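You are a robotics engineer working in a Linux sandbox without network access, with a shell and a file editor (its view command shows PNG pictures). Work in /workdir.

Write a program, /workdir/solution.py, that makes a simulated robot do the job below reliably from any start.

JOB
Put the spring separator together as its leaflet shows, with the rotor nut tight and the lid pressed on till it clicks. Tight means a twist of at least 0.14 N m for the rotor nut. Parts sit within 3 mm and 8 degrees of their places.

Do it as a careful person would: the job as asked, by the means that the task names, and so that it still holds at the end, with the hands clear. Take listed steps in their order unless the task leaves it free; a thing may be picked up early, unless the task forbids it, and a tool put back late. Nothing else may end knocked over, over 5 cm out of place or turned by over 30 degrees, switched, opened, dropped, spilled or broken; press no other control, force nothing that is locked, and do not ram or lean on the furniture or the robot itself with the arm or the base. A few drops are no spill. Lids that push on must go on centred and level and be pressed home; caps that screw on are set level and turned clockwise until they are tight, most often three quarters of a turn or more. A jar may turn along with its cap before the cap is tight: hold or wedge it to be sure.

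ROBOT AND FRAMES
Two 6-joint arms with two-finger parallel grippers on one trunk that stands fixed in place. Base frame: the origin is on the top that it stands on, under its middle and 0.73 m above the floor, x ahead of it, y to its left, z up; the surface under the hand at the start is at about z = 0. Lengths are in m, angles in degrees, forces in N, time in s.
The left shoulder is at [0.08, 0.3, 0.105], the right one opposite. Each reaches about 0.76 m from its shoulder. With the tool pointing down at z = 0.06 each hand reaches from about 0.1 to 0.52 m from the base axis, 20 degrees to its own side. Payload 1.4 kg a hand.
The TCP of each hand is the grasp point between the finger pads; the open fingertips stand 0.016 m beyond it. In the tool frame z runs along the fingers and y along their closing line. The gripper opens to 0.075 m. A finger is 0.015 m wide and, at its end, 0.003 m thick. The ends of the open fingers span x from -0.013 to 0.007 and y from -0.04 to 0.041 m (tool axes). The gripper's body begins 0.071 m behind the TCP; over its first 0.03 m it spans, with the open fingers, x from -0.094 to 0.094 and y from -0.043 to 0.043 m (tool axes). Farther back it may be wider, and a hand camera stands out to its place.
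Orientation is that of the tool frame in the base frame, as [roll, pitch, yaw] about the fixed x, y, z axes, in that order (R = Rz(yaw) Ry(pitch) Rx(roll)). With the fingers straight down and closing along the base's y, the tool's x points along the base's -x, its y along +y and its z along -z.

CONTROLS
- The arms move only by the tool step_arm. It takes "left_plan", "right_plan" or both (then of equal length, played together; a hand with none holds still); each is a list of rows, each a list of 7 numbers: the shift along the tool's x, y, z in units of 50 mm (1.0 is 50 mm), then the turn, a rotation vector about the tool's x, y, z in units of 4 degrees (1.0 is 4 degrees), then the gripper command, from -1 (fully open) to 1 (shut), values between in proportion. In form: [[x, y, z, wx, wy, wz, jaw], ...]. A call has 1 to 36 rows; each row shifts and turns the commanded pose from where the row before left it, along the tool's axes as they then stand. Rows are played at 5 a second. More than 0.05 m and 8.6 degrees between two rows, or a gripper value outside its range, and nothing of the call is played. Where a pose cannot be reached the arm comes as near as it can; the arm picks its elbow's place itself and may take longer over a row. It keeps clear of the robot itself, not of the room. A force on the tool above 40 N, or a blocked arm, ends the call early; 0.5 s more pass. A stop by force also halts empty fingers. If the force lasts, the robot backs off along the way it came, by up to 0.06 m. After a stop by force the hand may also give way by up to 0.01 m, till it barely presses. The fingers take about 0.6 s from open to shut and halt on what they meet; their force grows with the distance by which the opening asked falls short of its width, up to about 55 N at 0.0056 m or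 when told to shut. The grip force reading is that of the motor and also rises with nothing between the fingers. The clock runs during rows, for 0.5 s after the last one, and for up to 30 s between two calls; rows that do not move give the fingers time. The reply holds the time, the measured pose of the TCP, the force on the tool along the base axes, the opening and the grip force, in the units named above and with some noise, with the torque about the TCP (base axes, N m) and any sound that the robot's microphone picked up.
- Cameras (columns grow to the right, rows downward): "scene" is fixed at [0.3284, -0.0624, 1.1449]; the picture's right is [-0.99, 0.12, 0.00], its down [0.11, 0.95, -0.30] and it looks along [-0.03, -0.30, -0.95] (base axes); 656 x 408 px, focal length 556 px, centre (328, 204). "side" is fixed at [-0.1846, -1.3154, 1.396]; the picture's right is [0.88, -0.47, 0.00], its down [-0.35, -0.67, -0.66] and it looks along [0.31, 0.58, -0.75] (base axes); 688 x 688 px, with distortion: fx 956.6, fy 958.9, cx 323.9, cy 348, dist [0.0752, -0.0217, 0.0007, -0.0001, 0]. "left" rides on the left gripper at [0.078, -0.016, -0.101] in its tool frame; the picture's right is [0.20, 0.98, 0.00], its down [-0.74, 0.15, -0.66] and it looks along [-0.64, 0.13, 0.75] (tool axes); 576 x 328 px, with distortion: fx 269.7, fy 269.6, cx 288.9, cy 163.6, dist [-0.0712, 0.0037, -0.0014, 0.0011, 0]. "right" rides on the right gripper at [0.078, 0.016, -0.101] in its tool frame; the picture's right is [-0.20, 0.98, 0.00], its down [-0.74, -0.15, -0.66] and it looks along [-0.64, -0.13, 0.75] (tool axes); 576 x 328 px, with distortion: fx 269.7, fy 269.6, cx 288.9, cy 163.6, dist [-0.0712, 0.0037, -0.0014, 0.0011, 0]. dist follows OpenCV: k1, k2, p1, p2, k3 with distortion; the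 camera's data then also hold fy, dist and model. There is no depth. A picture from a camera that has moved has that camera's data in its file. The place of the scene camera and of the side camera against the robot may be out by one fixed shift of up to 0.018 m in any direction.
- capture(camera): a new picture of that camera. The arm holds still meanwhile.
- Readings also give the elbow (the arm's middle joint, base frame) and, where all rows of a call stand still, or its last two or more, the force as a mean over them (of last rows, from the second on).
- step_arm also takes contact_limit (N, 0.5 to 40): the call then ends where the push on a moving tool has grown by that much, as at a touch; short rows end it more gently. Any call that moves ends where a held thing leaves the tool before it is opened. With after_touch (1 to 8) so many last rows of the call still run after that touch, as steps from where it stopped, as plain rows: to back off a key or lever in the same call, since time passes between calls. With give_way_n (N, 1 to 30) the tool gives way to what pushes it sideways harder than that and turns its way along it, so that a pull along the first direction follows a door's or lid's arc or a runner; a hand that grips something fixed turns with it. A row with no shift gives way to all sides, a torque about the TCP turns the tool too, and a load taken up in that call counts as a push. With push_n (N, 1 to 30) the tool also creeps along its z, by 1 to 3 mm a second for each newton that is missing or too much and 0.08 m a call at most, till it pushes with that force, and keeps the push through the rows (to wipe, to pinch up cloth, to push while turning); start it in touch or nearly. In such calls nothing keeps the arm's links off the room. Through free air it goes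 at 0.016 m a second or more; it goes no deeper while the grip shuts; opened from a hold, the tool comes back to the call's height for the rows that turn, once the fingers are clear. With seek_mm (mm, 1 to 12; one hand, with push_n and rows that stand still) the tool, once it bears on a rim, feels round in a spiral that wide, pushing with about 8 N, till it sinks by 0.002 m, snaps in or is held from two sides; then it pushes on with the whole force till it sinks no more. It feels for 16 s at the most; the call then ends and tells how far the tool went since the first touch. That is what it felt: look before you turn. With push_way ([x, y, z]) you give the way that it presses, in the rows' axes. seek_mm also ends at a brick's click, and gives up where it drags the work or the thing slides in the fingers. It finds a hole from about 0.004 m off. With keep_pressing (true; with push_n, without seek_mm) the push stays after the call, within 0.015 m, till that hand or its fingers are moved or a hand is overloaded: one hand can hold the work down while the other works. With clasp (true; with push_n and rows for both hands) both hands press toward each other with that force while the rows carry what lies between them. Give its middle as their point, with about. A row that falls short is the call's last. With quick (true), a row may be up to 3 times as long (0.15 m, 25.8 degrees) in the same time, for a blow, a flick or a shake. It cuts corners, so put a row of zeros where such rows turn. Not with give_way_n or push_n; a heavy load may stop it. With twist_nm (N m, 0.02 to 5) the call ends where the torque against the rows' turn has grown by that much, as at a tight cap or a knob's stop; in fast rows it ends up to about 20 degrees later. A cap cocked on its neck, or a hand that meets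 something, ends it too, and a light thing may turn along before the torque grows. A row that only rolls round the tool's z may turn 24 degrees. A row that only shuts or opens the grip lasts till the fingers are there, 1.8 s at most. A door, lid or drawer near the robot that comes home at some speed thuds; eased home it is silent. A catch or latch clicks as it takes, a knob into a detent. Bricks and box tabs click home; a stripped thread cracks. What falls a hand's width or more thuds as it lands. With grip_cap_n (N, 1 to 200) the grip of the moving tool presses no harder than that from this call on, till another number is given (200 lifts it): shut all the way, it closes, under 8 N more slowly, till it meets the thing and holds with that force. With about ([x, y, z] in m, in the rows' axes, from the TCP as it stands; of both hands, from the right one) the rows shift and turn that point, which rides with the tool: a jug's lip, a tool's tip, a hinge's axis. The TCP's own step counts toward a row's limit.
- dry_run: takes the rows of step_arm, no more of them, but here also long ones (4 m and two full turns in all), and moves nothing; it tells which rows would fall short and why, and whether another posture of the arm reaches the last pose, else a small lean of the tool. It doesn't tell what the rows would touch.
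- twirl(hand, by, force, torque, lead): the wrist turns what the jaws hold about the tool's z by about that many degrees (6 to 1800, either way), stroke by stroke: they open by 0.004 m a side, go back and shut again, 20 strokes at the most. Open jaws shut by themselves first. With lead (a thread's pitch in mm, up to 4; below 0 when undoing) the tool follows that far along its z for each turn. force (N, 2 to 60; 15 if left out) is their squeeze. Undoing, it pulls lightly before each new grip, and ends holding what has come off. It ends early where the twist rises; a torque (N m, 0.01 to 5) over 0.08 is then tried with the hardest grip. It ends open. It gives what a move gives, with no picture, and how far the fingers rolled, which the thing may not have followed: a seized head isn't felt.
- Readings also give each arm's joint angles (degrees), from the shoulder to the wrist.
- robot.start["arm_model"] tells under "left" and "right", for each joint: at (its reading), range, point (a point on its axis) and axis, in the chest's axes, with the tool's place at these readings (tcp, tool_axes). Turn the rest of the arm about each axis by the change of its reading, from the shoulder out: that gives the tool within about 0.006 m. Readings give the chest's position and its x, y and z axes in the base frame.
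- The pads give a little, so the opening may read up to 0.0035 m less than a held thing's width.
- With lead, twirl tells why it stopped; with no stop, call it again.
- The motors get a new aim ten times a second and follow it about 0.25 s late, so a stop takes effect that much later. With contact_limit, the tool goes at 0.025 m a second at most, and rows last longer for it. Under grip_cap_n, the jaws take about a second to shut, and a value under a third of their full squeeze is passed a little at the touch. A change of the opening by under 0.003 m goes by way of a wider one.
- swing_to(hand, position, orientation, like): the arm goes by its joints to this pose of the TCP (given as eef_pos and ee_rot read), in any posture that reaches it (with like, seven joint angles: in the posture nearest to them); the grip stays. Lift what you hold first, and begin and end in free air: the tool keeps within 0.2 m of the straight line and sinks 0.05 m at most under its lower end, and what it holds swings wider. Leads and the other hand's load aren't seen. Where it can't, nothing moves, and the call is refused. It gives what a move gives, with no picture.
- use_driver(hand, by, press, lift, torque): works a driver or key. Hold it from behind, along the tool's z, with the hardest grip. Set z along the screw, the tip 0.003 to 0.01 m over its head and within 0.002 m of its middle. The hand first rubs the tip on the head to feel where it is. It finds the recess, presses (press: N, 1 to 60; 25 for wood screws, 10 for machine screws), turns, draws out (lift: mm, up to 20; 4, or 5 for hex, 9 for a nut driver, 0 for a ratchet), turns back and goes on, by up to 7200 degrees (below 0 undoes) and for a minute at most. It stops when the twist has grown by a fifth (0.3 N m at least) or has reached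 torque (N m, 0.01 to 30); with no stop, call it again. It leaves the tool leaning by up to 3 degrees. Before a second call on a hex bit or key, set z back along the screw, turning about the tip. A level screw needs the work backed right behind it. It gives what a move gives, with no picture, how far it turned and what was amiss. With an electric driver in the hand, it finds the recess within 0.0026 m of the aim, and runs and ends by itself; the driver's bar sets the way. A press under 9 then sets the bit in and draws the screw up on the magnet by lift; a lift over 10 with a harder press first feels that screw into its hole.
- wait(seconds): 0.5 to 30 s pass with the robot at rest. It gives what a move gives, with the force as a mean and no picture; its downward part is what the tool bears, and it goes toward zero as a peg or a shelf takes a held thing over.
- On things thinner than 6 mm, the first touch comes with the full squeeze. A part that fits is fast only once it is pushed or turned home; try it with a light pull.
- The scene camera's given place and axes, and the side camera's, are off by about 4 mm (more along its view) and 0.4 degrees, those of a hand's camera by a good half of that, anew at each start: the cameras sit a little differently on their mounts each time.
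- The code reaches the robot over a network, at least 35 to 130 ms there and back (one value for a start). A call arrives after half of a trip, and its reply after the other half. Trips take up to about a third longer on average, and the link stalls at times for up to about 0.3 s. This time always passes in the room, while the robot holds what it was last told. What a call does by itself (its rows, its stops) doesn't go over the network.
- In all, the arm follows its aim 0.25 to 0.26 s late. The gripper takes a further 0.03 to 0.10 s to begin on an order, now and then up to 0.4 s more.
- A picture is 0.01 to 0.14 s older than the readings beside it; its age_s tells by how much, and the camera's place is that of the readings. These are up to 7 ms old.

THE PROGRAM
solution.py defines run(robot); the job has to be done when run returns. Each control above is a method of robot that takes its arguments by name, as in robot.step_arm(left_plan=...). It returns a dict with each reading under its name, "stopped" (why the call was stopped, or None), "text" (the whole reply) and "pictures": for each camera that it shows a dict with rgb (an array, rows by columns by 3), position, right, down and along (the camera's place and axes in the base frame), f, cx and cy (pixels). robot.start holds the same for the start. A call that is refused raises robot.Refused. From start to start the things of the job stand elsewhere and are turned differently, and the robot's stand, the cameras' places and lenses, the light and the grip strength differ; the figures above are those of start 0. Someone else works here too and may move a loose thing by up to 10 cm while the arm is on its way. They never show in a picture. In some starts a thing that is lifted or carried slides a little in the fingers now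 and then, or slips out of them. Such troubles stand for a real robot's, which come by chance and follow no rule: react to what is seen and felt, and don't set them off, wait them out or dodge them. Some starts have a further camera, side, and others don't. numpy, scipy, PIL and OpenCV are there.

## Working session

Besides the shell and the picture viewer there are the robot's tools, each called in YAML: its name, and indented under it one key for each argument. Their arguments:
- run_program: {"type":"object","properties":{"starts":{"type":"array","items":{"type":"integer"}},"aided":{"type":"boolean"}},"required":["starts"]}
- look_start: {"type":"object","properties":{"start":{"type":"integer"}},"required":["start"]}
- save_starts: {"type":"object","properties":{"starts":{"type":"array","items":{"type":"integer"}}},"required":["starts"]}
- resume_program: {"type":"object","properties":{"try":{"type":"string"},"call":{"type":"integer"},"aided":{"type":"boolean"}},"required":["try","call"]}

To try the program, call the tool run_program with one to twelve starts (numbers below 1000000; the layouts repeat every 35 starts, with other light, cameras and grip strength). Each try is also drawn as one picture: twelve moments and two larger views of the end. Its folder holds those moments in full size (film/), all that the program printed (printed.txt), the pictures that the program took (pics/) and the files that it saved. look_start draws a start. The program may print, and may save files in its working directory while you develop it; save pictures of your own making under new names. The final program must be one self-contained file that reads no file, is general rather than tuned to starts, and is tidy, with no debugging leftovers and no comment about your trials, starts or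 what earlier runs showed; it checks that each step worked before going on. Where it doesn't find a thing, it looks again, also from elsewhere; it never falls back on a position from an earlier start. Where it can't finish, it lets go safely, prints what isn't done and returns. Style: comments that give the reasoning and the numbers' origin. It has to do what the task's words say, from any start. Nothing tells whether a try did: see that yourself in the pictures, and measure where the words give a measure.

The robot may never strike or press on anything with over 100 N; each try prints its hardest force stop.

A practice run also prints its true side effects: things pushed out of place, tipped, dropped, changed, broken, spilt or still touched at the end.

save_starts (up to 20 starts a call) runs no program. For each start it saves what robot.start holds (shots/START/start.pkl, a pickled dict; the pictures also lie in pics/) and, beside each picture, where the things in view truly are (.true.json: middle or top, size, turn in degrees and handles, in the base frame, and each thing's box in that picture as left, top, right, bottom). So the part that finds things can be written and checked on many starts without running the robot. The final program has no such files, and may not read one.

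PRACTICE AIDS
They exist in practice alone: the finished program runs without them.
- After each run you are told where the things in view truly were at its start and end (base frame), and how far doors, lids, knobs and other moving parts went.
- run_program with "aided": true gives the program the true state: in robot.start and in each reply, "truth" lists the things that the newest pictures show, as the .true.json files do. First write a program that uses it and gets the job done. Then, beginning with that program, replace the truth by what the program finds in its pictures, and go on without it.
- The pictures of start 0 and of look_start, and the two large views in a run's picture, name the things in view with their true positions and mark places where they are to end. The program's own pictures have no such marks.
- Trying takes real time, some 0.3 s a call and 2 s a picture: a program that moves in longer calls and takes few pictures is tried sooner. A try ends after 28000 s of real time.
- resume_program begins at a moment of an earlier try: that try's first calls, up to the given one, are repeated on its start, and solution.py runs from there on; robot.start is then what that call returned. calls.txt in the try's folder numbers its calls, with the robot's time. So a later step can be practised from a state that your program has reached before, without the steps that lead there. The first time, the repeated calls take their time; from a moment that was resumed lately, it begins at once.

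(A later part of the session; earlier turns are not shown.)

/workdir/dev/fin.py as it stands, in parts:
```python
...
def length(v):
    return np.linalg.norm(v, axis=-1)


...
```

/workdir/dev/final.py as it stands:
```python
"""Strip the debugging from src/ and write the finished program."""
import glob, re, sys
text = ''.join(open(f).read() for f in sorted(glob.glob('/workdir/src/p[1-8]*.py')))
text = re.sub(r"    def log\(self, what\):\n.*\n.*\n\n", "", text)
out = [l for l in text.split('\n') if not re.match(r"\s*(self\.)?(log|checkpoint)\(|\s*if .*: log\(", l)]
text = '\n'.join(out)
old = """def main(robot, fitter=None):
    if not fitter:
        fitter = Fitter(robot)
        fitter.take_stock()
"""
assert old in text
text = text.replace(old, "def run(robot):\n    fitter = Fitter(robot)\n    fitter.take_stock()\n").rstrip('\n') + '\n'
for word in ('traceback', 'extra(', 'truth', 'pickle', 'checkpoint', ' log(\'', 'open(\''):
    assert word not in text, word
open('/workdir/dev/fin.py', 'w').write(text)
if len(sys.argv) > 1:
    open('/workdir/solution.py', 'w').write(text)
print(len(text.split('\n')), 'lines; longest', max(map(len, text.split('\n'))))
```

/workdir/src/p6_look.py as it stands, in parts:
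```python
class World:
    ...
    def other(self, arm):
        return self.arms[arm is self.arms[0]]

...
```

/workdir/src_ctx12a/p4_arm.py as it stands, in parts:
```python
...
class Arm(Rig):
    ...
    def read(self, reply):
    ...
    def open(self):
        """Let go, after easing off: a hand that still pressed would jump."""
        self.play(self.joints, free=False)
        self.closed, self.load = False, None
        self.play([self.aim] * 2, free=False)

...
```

```bash
cd /workdir/dev; sed -n 1720,2270p fin.py
```

```text
    def carry(self, goal=None):
        """The least cost of taking the part from here (to the goal), and the hold for it."""
        bounds, best = self.bounds(goal), (np.inf, None)
        for index in np.argsort(bounds):
            if bounds[index] >= best[0] - 3:
                break
            cost = self.own[index] + (goal.best(index)[0] if goal else 0)
            if cost < best[0] and cost + self.best(index)[0] < best[0]:
                best = cost + self.best(index)[0], self.best(index)[1]
        return best
# ---------------------------------------------------------------- the work

# After a miss, the aim moves by these mm along the tool's x and y; x first, which the camera judges worse.
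RETRIES = np.array([(0, 0, 0), (1.2, 0, 0), (-1.2, 0, 0), (0, 1.2, 0), (0, -1.2, 0), (2.6, 0, 0), (-2.6, 0, 0)])
TIGHT = 0.32  # N m as read: the job's 0.14, the wrist's own friction (up to 0.12), and some to spare
# The job takes about 20 steps. It is given up after so many steps, or setbacks, or a third as many alike.
STEPS, PATIENCE = 100, 21


class Insertion:
    """Small moves of a held part at its seat. Heights are those of its foot over the seat."""

    def __init__(self, world, arm, turned):
        self.world, self.arm, self.part, self.turned = world, arm, arm.load, turned
        self.aside = np.zeros(3)

    @property
    def seat(self):
        return shift(self.aside) @ self.part.place @ self.turned

    @property
    def offset(self):
        """How the part lies to its seat: x, y, its height, and its turns."""
        return twist_of(inverse(self.seat) @ self.arm.pose @ self.arm.grip)

    @property
    def height(self):
        return self.offset[2]

    def joints(self, height, offsets=np.zeros(6)):
        arm = self.arm
        return arm.joints_for(arm.eased(self.seat @ shift(height * Z) @ motion(offsets) @ inverse(arm.grip)))

    def look(self):
        view = self.world.look(self.arm)
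        self.world.follow_load(view)
        return view

    def hover(self, height):
        """Go to this height; gives how far to the side the part then is."""
        self.arm.play(self.arm.joint_line(self.arm.aim, self.joints(height), 6))
        return length(self.offset[:2])

    def centre(self, entry, retry):
        """Bring the part onto its mark, just over an entry. The joints stick and slip, so it takes a few goes."""
        self.aside = length(retry) * unit(self.arm.pose[:3, :3] @ retry * [1, 1, 0])
        self.hover(entry + 7)
        self.look()
        for height in (3.5, 2, 1.5, 1.5, 1.5, 1.5):
            if self.hover(entry + height) < 0.5 and height < 3:
                return

    def rub(self, height, radius, rows=36):
        """Readings that spiral out to this radius and back. A rim that is twisted meanwhile slips more easily."""
        t = np.linspace(0, 1, rows + 1)[1:]
        swell, phase = radius * np.minimum(1.2 * t, 6 - 6 * t), 2 * np.pi * rows / 9 * t
        path = self.joints(height, np.c_[swell * np.cos(phase), swell * np.sin(phase), np.zeros((rows, 3)),
                                         self.part.twist * np.sin(phase / 2)])
        return path[(self.arm.chain.margin(path) > 0) | (t == 1)]

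    def press(self, force):
        """Push straight down with about this force."""
        self.arm.play([self.joints(self.height) + self.arm.springs(-force * Z)] * 2, free=False)

    def enter(self, entry):
        """Get the part past an entry. A command 4 mm too deep presses with 2.5 N."""
        for retry in RETRIES:
            self.centre(entry, retry)
            for rubbing in (False, True):
                if rubbing:
                    self.arm.play(self.rub(self.height - 2, 2), free=False)
                self.arm.play([self.joints(entry - 4.5)] * 2, free=False)
                if self.height < entry - 2.5:
                    return
        raise Setback('the %s does not go in' % self.part.name)

    def bed(self):
        """Take the part down to its seat, and rub it where it sticks."""
        self.arm.play(self.arm.joint_line(self.arm.aim, self.joints(-1.5), 3), free=False)
        for force in (2.5, 4, 7):
            self.press(force)
            if self.height < 2:
                return
            self.arm.play(self.rub(self.height - force, force / 2, 18), free=False)
        if self.height > 4:  # any less may be the part's droop in the fingers: the camera will tell
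            raise Setback('the %s sticks on its way in' % self.part.name)

    def slot(self, entry):
        """Lower the gate into the chute.

        Under 1 N on the overhanging chute tips the loose drum, and the arm can't feel that little. So
        the blade goes down by short steps, and the camera tells whether the chute went down with it.
        """
        drum = self.part.carrier
        for retry in RETRIES:
            self.centre(entry, retry)
            level, seat = drum.pose, self.seat
            for depth in (1, 2.5, 4, 5.5):
                self.arm.play(self.rub(entry - depth, 1.5, 18) if depth < 2 else self.joints(entry - depth))
                seen = drum in self.look().seen
                if not seen or angle_between(level[:3, 2], drum.pose[:3, 2]) > 2.5:
                    break
                if self.height < entry - 3.5:
                    for height in (entry - 8, 5, 1.5):  # let go any higher, it may tip out
                        self.hover(height)
                    return
            self.arm.line(self.arm.eased(seat @ shift((entry + 7) * Z) @ inverse(self.arm.grip)))
            self.world.search_seat(self.world.view(self.arm), drum)
            if not drum.in_place:
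                break
        raise Setback('the gate does not go in')

    def catch(self):
        """Tells whether the nut rests on its thread, some 5 mm up. Upside down, it drops right over the stud."""
        for _ in range(3):
            self.press(2.5)
        return self.height > 1.5

    def stroke(self, first, last):
        """Turn the nut clockwise between these angles, under a light push; tells whether it came tight.

        On a tight nut the pads slip at about 0.5 N m, and soon roll off it. The robot's own stop on twist
        can't tell that from the joints' friction, so the twist is read after every short turn.
        """
        arm, yaw, step = self.arm, first, 24
        while yaw - step >= last:
            yaw -= step
            self.turned = turn(Z, yaw)
            path = self.joints(self.height, np.outer([2, 1, 0], np.eye(6)[5] * step / 3))
            arm.play(path + arm.springs(-2.5 * Z), free=False)
            if arm.torque[2] > TIGHT and step < 24:
                return True
            step = 3 if arm.torque[2] > 0.19 else 24  # a rise is tested by slow turns
        return False

    def click(self):
        """Press the lid ever harder until it clicks, at 11 to 14 N; tells whether it did."""
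        for force in (5, 9, 12, 15, 18, 22, 27):
            self.press(force)
            if 'snap' in self.arm.heard or 'click' in self.arm.heard:
                return True
        return False


class Fitter:
    def __init__(self, robot):
        self.world = World(robot)
        self.planner = Planner(self.world)
        self.calibrated = set()

    # ------------------------------------------------------------ looking

    def travel(self, arm, joints):
        """Go to a posture. After a brisk stop the links swing for a second, which the readings don't show."""
        for _ in range(2):  # a row that starts at a joint's end may fall a little short
            way = np.vstack([arm.aim, self.planner.way(arm, joints)])
            if arm.play(np.vstack([way[1:-1], joints + np.outer([0.5, 0.2, 0.05, 0, 0, 0, 0], way[-2] - joints)])):
                return
            if arm.reply['stopped']:
                break
        arm.barred.append(joints)
        raise Setback('the %s arm was stopped on its way' % arm.name)

    def park(self, arm):
        if np.abs(arm.joints - arm.home).max() > 5:
            self.travel(arm, arm.home)

    def choose_homes(self):
        """Each arm waits swung outward, as far as the wall lets it."""
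        for arm in self.world.arms:
            outward = np.sign(arm.foot[1]) * arm.chain.signs[0]
            homes = np.array([[70 * outward, *UPRIGHT, 0], [35 * outward, *UPRIGHT, 0], [0, *DRAWN_IN, 0]])
            arm.home = homes[self.planner.clearance(arm, homes).argmax()]

    def take_stock(self):
        world = self.world
        for camera in world.cameras:
            world.look(camera, world.robot.start['pictures'][camera.name], search=True)
        for arm in world.arms:
            arm.play(arm.joint_line(arm.aim, arm.aim - [0, 20, 0, 0, 0, 0]))  # up, from whatever it starts beside

    def inspect(self, arm, point, distances=(220, 260), apart=0, along=0 * Z):
        """Look at a point from a near posture with a free view; if it can be,
        `apart` degrees from the present one and `along` a line."""
        self.park(self.world.other(arm))
        postures = self.planner.vantages(arm, point, distances)
        if not len(postures):
            postures = self.planner.vantages(arm, point, (190, 240, 320), 12, 40)
        if not len(postures):
            raise Setback('the %s hand gets no view of %s' % (arm.name, point.round()))
        far = np.abs(postures - arm.joints).max(1)
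        costs = far + 500 * (far < apart) + 8 * np.maximum(12 - self.planner.sight(arm, postures, point), 0)
        costs -= 400 * np.abs(unit(arm.camera(postures, arm.errors)[:, :3, 3] - point) @ along)
        self.travel(arm, postures[costs.argmin()])
        return self.world.look(arm, search=True)

    def examine(self, arm, part):
        """Get the arm's own camera to see a part, from up to three sides; else it isn't where it was thought to be."""
        try:
            for apart in (0, 40, 60):
                if part.spot and arm not in part.spot.seen_by:
                    self.inspect(arm, part.middle, apart=apart)
        finally:
            if part.spot and arm not in part.spot.seen_by:
                part.lost(part.pose)

    def overlook(self, swing=None):
        """Look from above, with the arms at home or the main one drawn in and swung elsewhere."""
        world = self.world
        self.park(world.other(world.main))
        self.park(world.main) if swing is None else self.travel(world.main, np.r_[swing, DRAWN_IN, 0])
        for camera in world.cameras:
            world.look(camera, search=True)

    def find(self, thing):
        """Look for a thing from above, with the arm aside one way and another; then at its seat; then all over."""
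        world, thing.sought = self.world, True
        for swing in (None, 0, 50):
            self.overlook(swing)
            if not thing.spot and not swing and thing in world.parts and thing.carrier.seated and thing.let_downs:
                if world.search_seat(self.inspect(world.main, apply(thing.place, thing.shape.middle[None])[0]), thing):
                    thing.seated = thing is world.nut or thing.in_place and thing is not world.lid
            if thing.spot:
                return
        points = [np.array([x, y, 20.0]) for x in (200, 380) for y in range(-550, 200, 150)]
        for point in thing.let_downs[-1:] + points:
            arm = min(world.arms, key=lambda arm: length(arm.foot - point))
            self.park(world.other(arm))
            if len(self.planner.vantages(arm, point * [1, 1, 0], (280, 340))):
                self.inspect(arm, point * [1, 1, 0], (280, 340))
            if thing.spot:
                return
        del thing.let_downs[:-1]  # it may be at one of those places after all
        raise Setback('the %s is nowhere to be seen' % thing.name)

    def calibrate(self, arm, thing):
        """Look at a thing from postures that differ as much as they can: this shows the arm's errors."""
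        self.park(self.world.other(arm))
        postures = self.planner.vantages(arm, thing.middle, (210, 250), 35)
        if len(postures):
            chosen = [np.abs(postures - arm.joints).max(1).argmin()]
            for _ in range(6):
                chosen.append(length((postures[:, None] - postures[chosen]) * [1, 1, 1, 1, 1, 0.5]).min(1).argmax())
            for joints in sorted(postures[chosen], key=lambda joints: joints[5]):
                self.travel(arm, joints)
                self.world.look(arm, mark=thing)
        self.calibrated.add(arm)

    def verify(self, part, view=None):
        """Make sure that a part lies in its seat; where it doesn't, it has to be fitted again."""
        world = self.world
        if view and part in view.seen and part.in_place and part is not world.gate:
            return
        # One view says little about depth, so a doubt is settled by more. The gate's lean shows only edge on.
        middle = apply(part.place, part.shape.middle[None])[0]
        distances, along = ((180, 220), part.place[:3, 1]) if part is world.gate else ((220, 260), 0 * Z)
        for apart in (15, 30, 50):
            view = self.inspect(world.main, middle, distances, apart, along)
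            seen = part in view.seen or world.search_seat(view, part)
            if seen and part.in_place:
                return
        # A nut that is still on its stud is never pulled at, only screwed on further; a leaning gate is squared.
        part.slack = part.loose
        part.seated = part is world.nut or part is world.gate and part.in_place
        if not seen:
            part.lost(part.place)
        raise Setback('the %s is not in its seat' % part.name)

    # ------------------------------------------------------------ handling

    def grasp(self, arm, part, hold):
        def tool():
            return part.pose @ hold.turned @ hold.grasp.pose

        self.park(self.world.other(arm))
        planned, arm.gap = tool(), hold.gap
        self.travel(arm, arm.joints_for(arm.drawn_back(planned)))
        # A last look: the part or a neighbour may have been moved meanwhile.
        seen = part in self.world.look(arm, search=True).seen
        if not part.spot or length((tool() - planned)[:3, 3]) > 6:
            raise Setback('the %s is not where it was' % part.name)
        if not seen and not part.spot.doubted:
            part.spot.doubted = True
            part.spot.seen_by.discard(arm)
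            raise Setback('the %s wants a second look' % part.name)
        if self.planner.clearance(arm, arm.joints_for(tool())[None], self.planner.scene(gone=[part]), hold.gap)[0] < 1:
            raise Setback('something is in the way of the hand')
        arm.close_in(tool())
        off = twist_of(inverse(arm.pose) @ tool())
        if length(off[:3]) > 3.5:
            arm.barred.append(arm.joints_for(tool()))
            arm.draw_back()
            raise Setback('the hand does not get to the ' + part.name)
        arm.shut()
        if abs(arm.opening - hold.grasp.width + 1.5) > 4:  # the pads give by up to 3.5 mm
            arm.open()
            arm.draw_back()
            part.spot.seen_by.discard(arm)
            raise Setback('the fingers missed the ' + part.name)
        # The pads centre the part and square it up; along them it stays where it was.
        arm.take(part, motion(off * [1, 0, 1, 0, 1, 0]) @ inverse(hold.grasp.pose))
        part.spot = None

    def lift(self, arm):
        for rider in self.world.parts:
            if rider.carrier is arm.load and rider.seated:
                rider.lost(rider.pose)
        arm.line(arm.eased(shift(RISE * Z) @ arm.told))
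        self.world.follow_load(self.world.look(arm))

    def shove(self, arm, part, tool, by):
        """Push a part along the table; it has to be found anew."""
        self.park(self.world.other(arm))
        arm.gap, before = 0, part.middle
        self.travel(arm, arm.joints_for(arm.drawn_back(tool)))
        self.world.look(arm, search=True)
        if part.spot and length(part.middle - before) < 6:
            tool = shift((part.middle - before) * [1, 1, 0]) @ tool
            arm.close_in(tool)
            if length((tool - arm.pose)[:3, 3]) < 3.5:
                arm.line(shift(by) @ arm.told)
                part.lost(shift(0.8 * by) @ part.pose)
            else:
                arm.barred.append(arm.joints_for(tool))
            arm.draw_back()

    def holding(self, arm, stop=None):
        """The cost of bringing the load, as it is held, to a stop or its seat; and the hold for that."""
        grasp = Grasp(inverse(arm.grip), arm.opening, 0)
        return Station(self.planner, arm, arm.load, self.planner.scene(), stop, [grasp], leave=stop is not None).carry()

    def bring(self, arm, stop=None):
        """Carry the load to just over a stop or its seat; gives the turn of it that suits the arm best there."""
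        for _ in range(3):
            hold = self.holding(arm, stop)[1]
            if not hold:
                break
            arm.gap = hold.gap
            over = shift(arm.load.over * Z) @ arm.load.place if stop is None else shift(RISE * Z) @ stop
            self.travel(arm, arm.joints_for(arm.eased(over @ hold.turned @ hold.grasp.pose)))
            self.world.follow_load(self.world.look(arm))
            slid = twist_of(arm.grip @ hold.grasp.pose)
            if length(slid[:3]) < 3 and length(slid[3:]) < 4:
                return hold.turned
        raise Setback('the %s cannot be put there as it is held' % arm.load.name)

    def release(self, arm, spot):
        part = arm.load
        arm.open()
        part.spot = spot
        arm.draw_back()
        return self.world.look(arm)

    def put_down(self, arm, place):
        held = place @ self.bring(arm, place)
        arm.settle(shift(5 * Z) @ held @ inverse(arm.grip), 2)
        arm.line(shift(-7 * Z) @ arm.told, free=False)
        self.release(arm, Spot(place, STANDING * [0.07, 0.07, 1, 1, 1, 0.05]))

    def set_aside(self, arm):
        """Put the load down wherever it can be as it is held; if need be tilted, or from a little way up."""
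        part = arm.load
        tilted = part.shape.resting(arm.pose @ arm.grip)
        for lies, drop in [*product(part.rests, (0, 4, 8)), *product([tilted], (0, 10, 25))]:
            places = self.planner.free_places(part, [shift(drop * Z) @ lies])
            cost, place = min(((self.holding(arm, place)[0], place) for place in places),
                              key=lambda pair: pair[0], default=(np.inf, None))
            if cost < np.inf:
                self.put_down(arm, place)
                if drop or lies is tilted:
                    part.lost(place)
                return
        raise Setback('there is no place to put the %s down' % part.name)

    # ------------------------------------------------------------ fitting

    def insert(self, arm):
        part, world = arm.load, self.world
        job = Insertion(world, arm, self.bring(arm))
        # The nut goes on near the start of a stroke, leaving room for its twist.
        yaws = self.planner.strokes(arm, part, 6, inverse(arm.grip))[3:] if part is world.nut else ()
        if len(yaws):
            job.turned = turn(Z, yaws[0])
        try:
            job.hover(part.over)
            for entry in part.entries:
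                (job.slot if part is world.gate else job.enter)(entry)
            if not part.slack:
                job.bed()
        except Setback:
            if arm.load:
                job.hover(part.over)
            raise
        if part is world.nut and part.let_downs and not job.catch():  # after a fall, pictures hardly tell
            job.hover(part.over)
            arm.take(part, arm.grip @ part.rests[2])
            raise Setback('the nut is upside down')
        if len(yaws):  # the first stroke starts the thread while the nut is still held level
            job.stroke(yaws[0], yaws[-1])
        if part is world.lid:
            if not job.click():
                job.hover(part.over)
                raise Setback('the lid does not click')
            part.slack = None
        part.seated = True
        place = part.place @ shift(np.clip(job.height, 0, 7) * (part is world.nut) * Z)
        view = self.release(arm, Spot(place, SLOTTED if part is world.gate else SEATED, part.pivot))
        self.verify(part, view)

    def tighten(self, arm, nut):
        """Screw the nut down, stroke by stroke. The thread takes about five turns."""
        # One height serves all strokes, as the pads are longer than the nut's travel.
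        grasps = [grasp for grasp in nut.grasps if grasp.cost == 0 and grasp.pose[2, 2] < -0.85]
        runs = [self.planner.strokes(arm, nut, 2, grasp.pose) for grasp in grasps]
        grasp, yaws = max(zip(grasps, runs), key=lambda pair: len(pair[1]) + 50 * -pair[0].pose[2, 2])
        if len(yaws) < 5:
            raise Setback('the arm cannot turn the nut')
        tools = nut.place @ shift(2 * Z) @ turn(Z, yaws) @ grasp.pose
        self.park(self.world.other(arm))
        arm.gap = NUT_GAP
        self.travel(arm, arm.joints_for(arm.drawn_back(tools[0])))
        for _ in range(3600 // (yaws[0] - yaws[-1])):
            arm.settle(tools[0], 1.5)
            arm.shut()
            if abs(arm.opening - grasp.width + 1.5) > 4:
                arm.open()
                break
            arm.take(nut, inverse(grasp.pose))
            if Insertion(self.world, arm, turn(Z, yaws[0])).stroke(yaws[0], yaws[-1]):
                nut.slack = None
            arm.open()
            if not nut.slack:
                break
            arm.play(arm.joints_for(tools[length((tools - arm.pose)[:, :3, 0]).argmin()::-1]))
        arm.draw_back()
        nut.spot = Spot(nut.place, SEATED * [1, 1, 3, 1, 1, 1])
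        view = self.world.look(arm)
        self.verify(nut, view)
        if nut.slack:
            raise Setback('the nut does not come tight')

    def square(self, arm, gate):
        """Stand the gate upright in its slot, by a pinch of its broad faces."""
        pinches = [grasp for grasp in gate.grasps if grasp.width < 12]
        for limit in (3.5, 5, 6):  # a lean is measured to a degree or two; each pinch risks a little
            if length(gate.offset[3:]) < limit:
                gate.slack = None
                return
            hold = limit < 6 and Station(self.planner, arm, gate, self.planner.scene(), gate.place, pinches).carry()[1]
            if hold:
                arm.gap, tool = hold.gap, hold.turned @ hold.grasp.pose
                self.travel(arm, arm.joints_for(arm.drawn_back(gate.place @ tool)))
                self.world.look(arm)
                arm.close_in(gate.place @ tool)
                arm.shut()
                arm.open()
                arm.draw_back()
                gate.spot = Spot(gate.place, SLOTTED, gate.pivot)
                self.verify(gate)
        gate.seated = False
        raise Setback('the gate leans in its slot')

    def carry_out(self, move):
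        """Do a planned move, once the arm has seen the part with its own camera."""
        arm, part = move[:2]
        if arm not in self.calibrated:
            self.calibrate(arm, part)
        elif arm not in part.spot.seen_by:
            self.examine(arm, part)
        elif isinstance(move, Shove):
            self.shove(*move)
        else:
            self.grasp(arm, part, move.hold)
            self.lift(arm)
            self.insert(arm) if move.stop is None else self.put_down(arm, move.stop)
            arm.barred.clear()

    def advance(self):
        """Take the next step that is wanting; tells whether there was one."""
        world = self.world
        for arm in world.arms:
            if arm.load:
                self.set_aside(arm)
        if not world.base.spot:
            self.find(world.base)
        if world.main not in self.calibrated:
            self.choose_homes()
            if len(world.things) < 11:
                self.overlook()
            self.calibrate(world.main, world.base)
        for part in world.parts:
            if part.seated and not part.in_place and part not in (world.rotor, world.nut):
                self.verify(part)
        part = next((part for part in world.parts if part.slack or not part.seated), None)
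        if not part:
            view = self.inspect(world.main, world.drum.middle)  # a last look at all that shows from outside
            for part in (world.cup, world.drum, world.gate, world.lid, world.hopper):
                self.verify(part, view)
            return False
        # Whatever has gone astray is looked for first, lest something be put down on it.
        missing = [thing for thing in [world.rest] + world.parts
                   if not thing.spot and (thing is part or not thing.sought)]
        if missing:
            self.find(missing[-1])
        elif part.seated:
            (self.tighten if part is world.nut else self.square)(world.main, part)
        else:
            self.carry_out(self.planner.next_move(part))
        return True

    def leave(self):
        """Put down what is still held, take the hands away, and tell what isn't done."""
        world = self.world
        for arm in 2 * sorted(world.arms, key=lambda arm: not arm.load):  # one may be in the other's way at first
            arm.barred.clear()
            try:
                if arm.load:
                    self.set_aside(arm)
                self.park(arm)
            except Exception as setback:
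                print('Setback:', setback)
        wanting = [part.name for part in world.parts if part.slack or not part.seated]
        print('Not fitted: ' + ', '.join(wanting) if wanting else 'The separator is put together.')


def run(robot):
    fitter = Fitter(robot)
    fitter.take_stock()
    setbacks = []
    for _ in range(STEPS):
        try:
            if not fitter.advance():
                break
        except Exception as setback:  # whatever went wrong, the next step begins from what is then seen
            print('Setback:', setback)
            setbacks.append(str(setback))
            if len(setbacks) == PATIENCE or setbacks.count(str(setback)) == PATIENCE // 3:
                break
    fitter.leave()
```

```bash
cd /workdir/dev; sed -n 1404,1474p fin.py; awk 'length>120{print FILENAME": "FNR": "$0}' ../src/p[1-8]*.py; for f in ../src/p[1-8]*.py; do echo $f; head -c 60 $f | od -c | head -2; tail -c 30 $f | od -c | tail -3; done
```

```text
        some = (radii > 0) | (np.arange(len(radii)) % 8 == 0)
        other = self.world.other(arm)
        balls = np.vstack([POLE, other.balls(other.joints if gap is None else other.home)[2 * len(FINGER):]])
        balls[len(POLE):, 3] += 12  # the robot itself won't bring its arms closer
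        apart = cdist(points[:, some].reshape(-1, 3), balls[:, :3]) - balls[:, 3]
        room = np.minimum(room, (apart.min(1).reshape(len(room), -1) - radii[some]).min(1))
        # It stops a hand 8 mm from its own upper arm, and its plate is solid up to the first joint.
        close = np.flatnonzero((hand[:, 2] < -20) | (np.arange(len(hand)) % 8 == 0))
        own = length(points[:, close, None] - links[:, None, fixed]) - arm.chain.radii[fixed] - radii[close, None]
        room = np.minimum(room, own.min((1, 2)) - 5)
        for foot in (arm.foot, other.foot):
            outside = length(np.maximum(np.abs(points[:, close] - foot) - PLATE, 0)) - radii[close]
            room = np.minimum(room, outside.min(1))
        for thing, (place, seated) in (scene or self.scene()).items():
            padding = radii + 5 * (thing in self.world.leaflets)  # these are seen only from afar
            shape, local, weight = thing.shape, apply(inverse(place), points), scale ** seated
            within = room[:, None] / weight + padding
            row, column = np.nonzero(np.max([np.abs(local[..., i] - shape.middle[i]) - shape.size[i] / 2
                                             for i in range(3)], 0) < within)
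            apart = shape.distance(local[row, column], within[row, column]) - padding[column]
            np.minimum.at(room, row, apart * weight[column])
        return room

    def way(self, arm, goal):
        """The readings, row by row, of a short and clear way to the goal.

        It is the cheapest path over stops above both ends. A leg is checked only once it
        is part of such a path, and then costs the more, the more room it lacks.
        """
        ends, hand = np.array([arm.aim, goal]), arm.outside()
        tools = arm.tool(ends)

        def room(postures):
            lowest = (apply(arm.tool(postures), hand[:, :3])[..., 2] - hand[:, 3]).min(1)
            return np.c_[lowest, self.clearance(arm, postures)]

        def lack(postures):
            far = length(arm.tool(postures)[:, None, :3, 3] - tools[:, :3, 3])
            wanted = (at_ends + far[..., None] * [0.5, 0.3] - 3).min(1).clip(None, [CRUISE, 25])
            lacking = (wanted - room(postures)).clip(0)
            return np.where(lacking[:, 1] > 0.6 * wanted[:, 1].clip(0), np.inf, lacking @ [0.25, 1])

        at_ends = room(ends)  # near its ends a way can't have much more room than they have
        backed = [shift(far * Z) @ tools for far in (35, 80)] + [tools @ shift(-far * Z) for far in (35, 80)]
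        stops = [ends - [0, lift, 0, 0, 0, 0] for lift in (8, 18, 32)] + [arm.joints_for(arm.eased(T)) for T in backed]
        stops += [[(swing, *bend, roll) for swing in (*ends[:, 0], ends[:, 0].mean(), ends[:, 0].mean() / 2)
                   for bend in (DRAWN_IN, UPRIGHT) for roll in ends[:, 5]]]
        stops = np.vstack(stops)
        stops = stops[arm.chain.margin(stops) > 0]
        stops = np.vstack([ends, stops[lack(stops) < 10]])
        costs = 5 + (np.abs(stops[:, None] - stops) * [1, 1, 1, 1, 0.5, 0.2]).max(-1)
        checked = set()
        while True:
            before, route = dijkstra(costs, indices=0, return_predecessors=True)[1], [1]
            if before[1] < 0:
                arm.barred.append(goal)
                raise Setback('there is no clear way for the %s arm' % arm.name)
            while route[0]:
                route.insert(0, before[route[0]])
            legs = list(zip(route, route[1:]))
            new = [leg for leg in legs if leg not in checked]
            if not new:
                return np.vstack([arm.joint_line(stops[a], stops[b]) for a, b in legs])
            a, b = new[0]
            costs[a, b] += 20 * lack(arm.joint_line(stops[a], stops[b], 15)).max()
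            checked.add((a, b))

    def vantages(self, arm, target, distances, least=20, lean=20):
        """Postures from which the hand's camera has the target between the picture's edge and the fingertips."""
        heading = np.degrees(np.arctan2(*(target - arm.foot)[1::-1]))
        leans = motion([(0, 0, 0, aside, -out, 0)
../src/p4_arm.py: 275:             if self.reply['stopped'] or extra(self.reply): log('REPLY', self.reply['stopped'], extra(self.reply), 'open', self.opening)
../src/p6_look.py: 119:         if not fit or fit.merit < 0.36 or self.survey.surprise(fit, spot) > 40: log('    track', thing.name, 'share %.2f' % share, fit and 'merit %.2f chi %.1f' % (fit.merit, self.survey.surprise(fit, spot)))
../src/p6_look.py: 178:         log('search', view.rig.name, thing.name, np.sort([f[0] for f in found])[:0:-1].round(2)[:4], best and (apply(best[1].pose, thing.shape.middle[None])[0].round(), round(best[1].pose[2, 2], 2), best[1].spread is PROPPED))
../src/p6_look.py: 198:         return any(other not in (thing, self.base) and length((other.middle - middle)[:2]) < 25 for other in self.things)
../src/p6_look.py: 223:             log('  load', part.name, 'merit %.2f share %.2f chi %.1f' % (fit.merit, fit.share, miss @ pull), 'off anchor', twist_of(shift(-10 * Z) @ arm.grip @ inverse(arm.anchor) @ shift(10 * Z)), 'open %.1f' % arm.opening)
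../src/p7_plan.py: 105:                 log('way', arm.name, len(checked), len(stops), route, '%.1f' % max(lack(arm.joint_line(stops[a], stops[b], 15)).max() for a, b in legs))
../src/p8_work.py: 36:         log('   ' + what, self.offset, 'F', arm.force, 'M', arm.torque, 'lag', arm.joints - arm.aim, 'open %.1f' % arm.opening)
../src/p8_work.py: 484:         log('ERRAND', arm.name, part.name, *(['shove>'] if isinstance(move, Shove) else ['seat' if move.stop is None else (move.stop[:3, 3].round(), round(move.stop[2, 1], 1)), 'w', move.hold.grasp.width, 'gap', move.hold.gap, 'down %.2f' % -(part.pose @ move.hold.turned @ move.hold.grasp.pose)[2, 2], 'cam %.0f' % (move.hold.grasp.pose @ arm.eye)[2, 3]]), 't', arm.reply['t'])
../src/p8_work.py: 540:                 log('SETBACK', setback, '' if isinstance(setback, (Setback, world.robot.Refused)) else 'CRASH ' + traceback.format_exc())
../src/p8_work.py: 557:             log('SETBACK', setback, '' if isinstance(setback, (Setback, robot.Refused)) else 'CRASH ' + traceback.format_exc())
../src/p1_math.py
0000000   "   "   "   P   u   t       t   h   e       s   p   r   i   n
0000020   g       s   e   p   a   r   a   t   o   r       t   o   g   e
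0000000   o   n   g       y   ,       t   h   e       c   a   m   e   r
0000020   a       t   o   w   a   r   d       -   x  \n  \n  \n
0000036
../src/p2_shapes.py
0000000   #       -   -   -   -   -   -   -   -   -   -   -   -   -   -
0000020   -   -   -   -   -   -   -   -   -   -   -   -   -   -   -   -
0000000   ,       -   2   1   0   ,       0   )   ,       (   1   9   3
0000020   ,       2   1   0   ,       0   )   ]   )  \n  \n  \n
0000036
../src/p3_view.py
0000000   #       -   -   -   -   -   -   -   -   -   -   -   -   -   -
0000020   -   -   -   -   -   -   -   -   -   -   -   -   -   -   -   -
0000000   y       i   n       r   a   n   g   e   (   -   7   2   0   ,
0000020       5   0   1   ,       2   0   )   ]   )  \n  \n  \n
0000036
../src/p4_arm.py
0000000   #       -   -   -   -   -   -   -   -   -   -   -   -   -   -
0000020   -   -   -   -   -   -   -   -   -   -   -   -   -   -   -   -
0000000   r   t   ,       e   n   d   ,       i   n   t   (   c   o   u
0000020   n   t   )       +       2   )   [   1   :   ]  \n  \n
0000036
../src/p5_world.py
0000000   #       -   -   -   -   -   -   -   -   -   -   -   -   -   -
0000020   -   -   -   -   -   -   -   -   -   -   -   -   -   -   -   -
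0000000   e   [   n   p   .   i   x   _   (   b   o   t   h   ,       b
0000020   o   t   h   )   ]       @       J   .   T  \n  \n  \n
0000036
../src/p6_look.py
0000000   c   l   a   s   s       W   o   r   l   d   :  \n            
0000020       "   "   "   T   h   e       t   h   i   n   g   s       o
0000000       t   h   i   n   g   )  \n                                
0000020   r   e   t   u   r   n       v   i   e   w  \n  \n  \n
0000036
../src/p7_plan.py
0000000   #       -   -   -   -   -   -   -   -   -   -   -   -   -   -
0000020   -   -   -   -   -   -   -   -   -   -   -   -   -   -   -   -
0000000   i   n   d   e   x   )   [   1   ]  \n                        
0000020           r   e   t   u   r   n       b   e   s   t  \n
0000036
../src/p8_work.py
0000000   #       -   -   -   -   -   -   -   -   -   -   -   -   -   -
0000020   -   -   -   -   -   -   -   -   -   -   -   -   -   -   -   -
0000000                       b   r   e   a   k  \n                   f
0000020   i   t   t   e   r   .   l   e   a   v   e   (   )  \n
0000036
```

```bash
cd /workdir/dev; cp -r ../src ../src_ctx13a
cat > e22.py <<'EOF'
from sub import *
open('/workdir/src/p4_arm.py','a').write('\n')
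open('/workdir/src/p7_plan.py','a').write('\n\n')
import io
p='/workdir/src/p6_look.py'
t=open(p).read()
a="""        return any(other not in (thing, self.base) and length((other.middle - middle)[:2]) < 25 for other in self.things)
"""
b="""        return any(length((other.middle - middle)[:2]) < 25 for other in self.things if other not in (thing, self.base))
"""
assert a in t
open(p,'w').write(t.replace(a,b))
EOF
python3 e22.py; python3 final.py; ./build.sh; cat ../src/p9_debug.py | head -110
```

```text
2272 lines; longest 120

# DEBUG
import pickle, time, traceback, sys, types, io, resource, faulthandler, os
np.set_printoptions(linewidth=200, suppress=True, precision=2)
VERBOSE = True
RESUME = None
LOG = []
MERITS = {}
def log(*a):
    if a == (None,): return
    if VERBOSE: LOG.append(' '.join(map(str, a)))
    if VERBOSE == 2: print(LOG[-1])

def extra(r):
    return {k: v for k, v in r.items() if k not in ('t', 'stopped', 'text', 'pictures', 'truth', 'taken', 'stops so far') and not k.startswith('chest') and not any(k.startswith(s + t) for s in ('left', 'right') for t in ('_', ' joints'))} or ''

def truth(r, *names):
    return [(t['name'][-5:], np.round(1000 * np.array(t['centre'])), t['yaw'], t['tilt']) for t in r.get('truth', []) if t['name'] in names]

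class Recorder:
    def __init__(s, robot):
        s.robot, s.start, s.Refused, s.calls = robot, robot.start, robot.Refused, []
    def __getattr__(s, name):
        if name.startswith('__'): raise AttributeError(name)
        def call(**k):
            if len(s.calls) > 900: raise KeyboardInterrupt('too long')
            try:
                r = getattr(s.robot, name)(**k)
            except s.Refused as e:
                s.calls.append((name, k, str(e))); raise
            c = dict(r); c['pictures'] = {n: {**p, 'rgb': cv2.imencode('.png', p['rgb'])[1]} for n, p in r.get('pictures', {}).items()}
            s.calls.append((name, k, c))
            if name == 'capture': log('[%d]' % len(s.calls))
            return r
        return call
    def save(s):
        with open('log.txt', 'w') as f: f.write('\n'.join(LOG) + '\n')
        with open('rec.pkl', 'wb') as f: pickle.dump((dict(s.start), s.calls), f)
        with open('states.pkl', 'wb') as f: pickle.dump(STATES, f)
        with open('ckpt.pkl', 'wb') as f: pickle.dump(CKPT, f)

STATES, CKPT = {}, {}
_view = World.view
def _spy(w, rig, picture=None):
    v = _view(w, rig, picture)
    if hasattr(w.robot, 'calls'):
        everything = [w.base, w.rest] + w.leaflets + w.parts
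        STATES[len(w.robot.calls)] = dict(errors=[r.errors.copy() for r in w.arms + w.cameras], poses=[t.spot and (t.pose.copy(), t.seated) for t in everything],
            arms=[(a.joints, a.opening, a.load and everything.index(a.load), a.grip) for a in w.arms])
    return v
World.view = _spy

def _shared(w):
    out = {'robot': w.robot}
    for i, t in enumerate([w.base, w.rest] + w.leaflets + w.parts):
        out['shape%d' % i] = t.shape
        if t in w.parts: out['grasps%d' % i] = t.grasps
    return out

def checkpoint(fitter):
    w = fitter.world
    if not hasattr(w.robot, 'calls'): return
    ids = {id(v): k for k, v in _shared(w).items()}
    class P(pickle.Pickler):
        def persistent_id(s, o):
            if isinstance(o, type) and globals().get(o.__name__) is o and o.__module__ == Fitter.__module__: return 'class:' + o.__name__
            return ids.get(id(o))
    replies = [a.reply for a in w.arms]
    for a in w.arms: a.reply = {k: v for k, v in a.reply.items() if k != 'pictures'}
    f = io.BytesIO()
    try: P(f).dump(fitter)
    except Exception as e: log('ckpt failed', e)
    CKPT[len(w.robot.calls)] = f.getvalue(); log('CKPT', len(w.robot.calls), 'rss', resource.getrusage(resource.RUSAGE_SELF).ru_maxrss // 1024, 'cpu %.0f' % time.process_time())
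    if isinstance(w.robot, Recorder) and getattr(w.robot, 'live') is True:
        with open('log.txt', 'w') as f: f.write('\n'.join(LOG) + '\n')
        with open('ckpt.pkl', 'wb') as f: pickle.dump(CKPT, f)
        if not os.path.exists('rec.pkl'):
            with open('rec.pkl', 'wb') as f: pickle.dump((dict(w.robot.start), []), f)

def restore(folder, n, robot):
    start = pickle.load(open(folder + '/rec.pkl', 'rb'))[0]
    w = World(types.SimpleNamespace(start=start)); w.robot = robot; shared = _shared(w)
    class U(pickle.Unpickler):
        def persistent_load(s, k): return globals()[k[6:]] if k.startswith('class:') else shared[k]
    f = U(io.BytesIO(pickle.load(open(folder + '/ckpt.pkl', 'rb'))[n])).load()
    for a, b in zip(f.world.parts, w.parts):
        for k in ('grasps', 'tips', 'rests', 'slants', 'entries', 'over', 'twist'): setattr(a, k, getattr(b, k))
    Spot.vague = False
    return f, start

def run(robot):
    faulthandler.enable(open('fault.txt', 'w'))
    robot = Recorder(robot); robot.live = True; t0 = time.time(), time.process_time()
    try:
        fitter = None
        if RESUME:
            fitter, robot.start = restore(*RESUME, robot)
            robot.calls = [('skip', {}, '')] * RESUME[1]
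        main(robot, fitter)
    except BaseException:
        log(traceback.format_exc()); print(traceback.format_exc()[-600:])
    print('calls', len(robot.calls), 'real %.0f cpu %.0f' % (time.time() - t0[0], time.process_time() - t0[1]), 'rss', resource.getrusage(resource.RUSAGE_SELF).ru_maxrss // 1024)
    robot.save()
```

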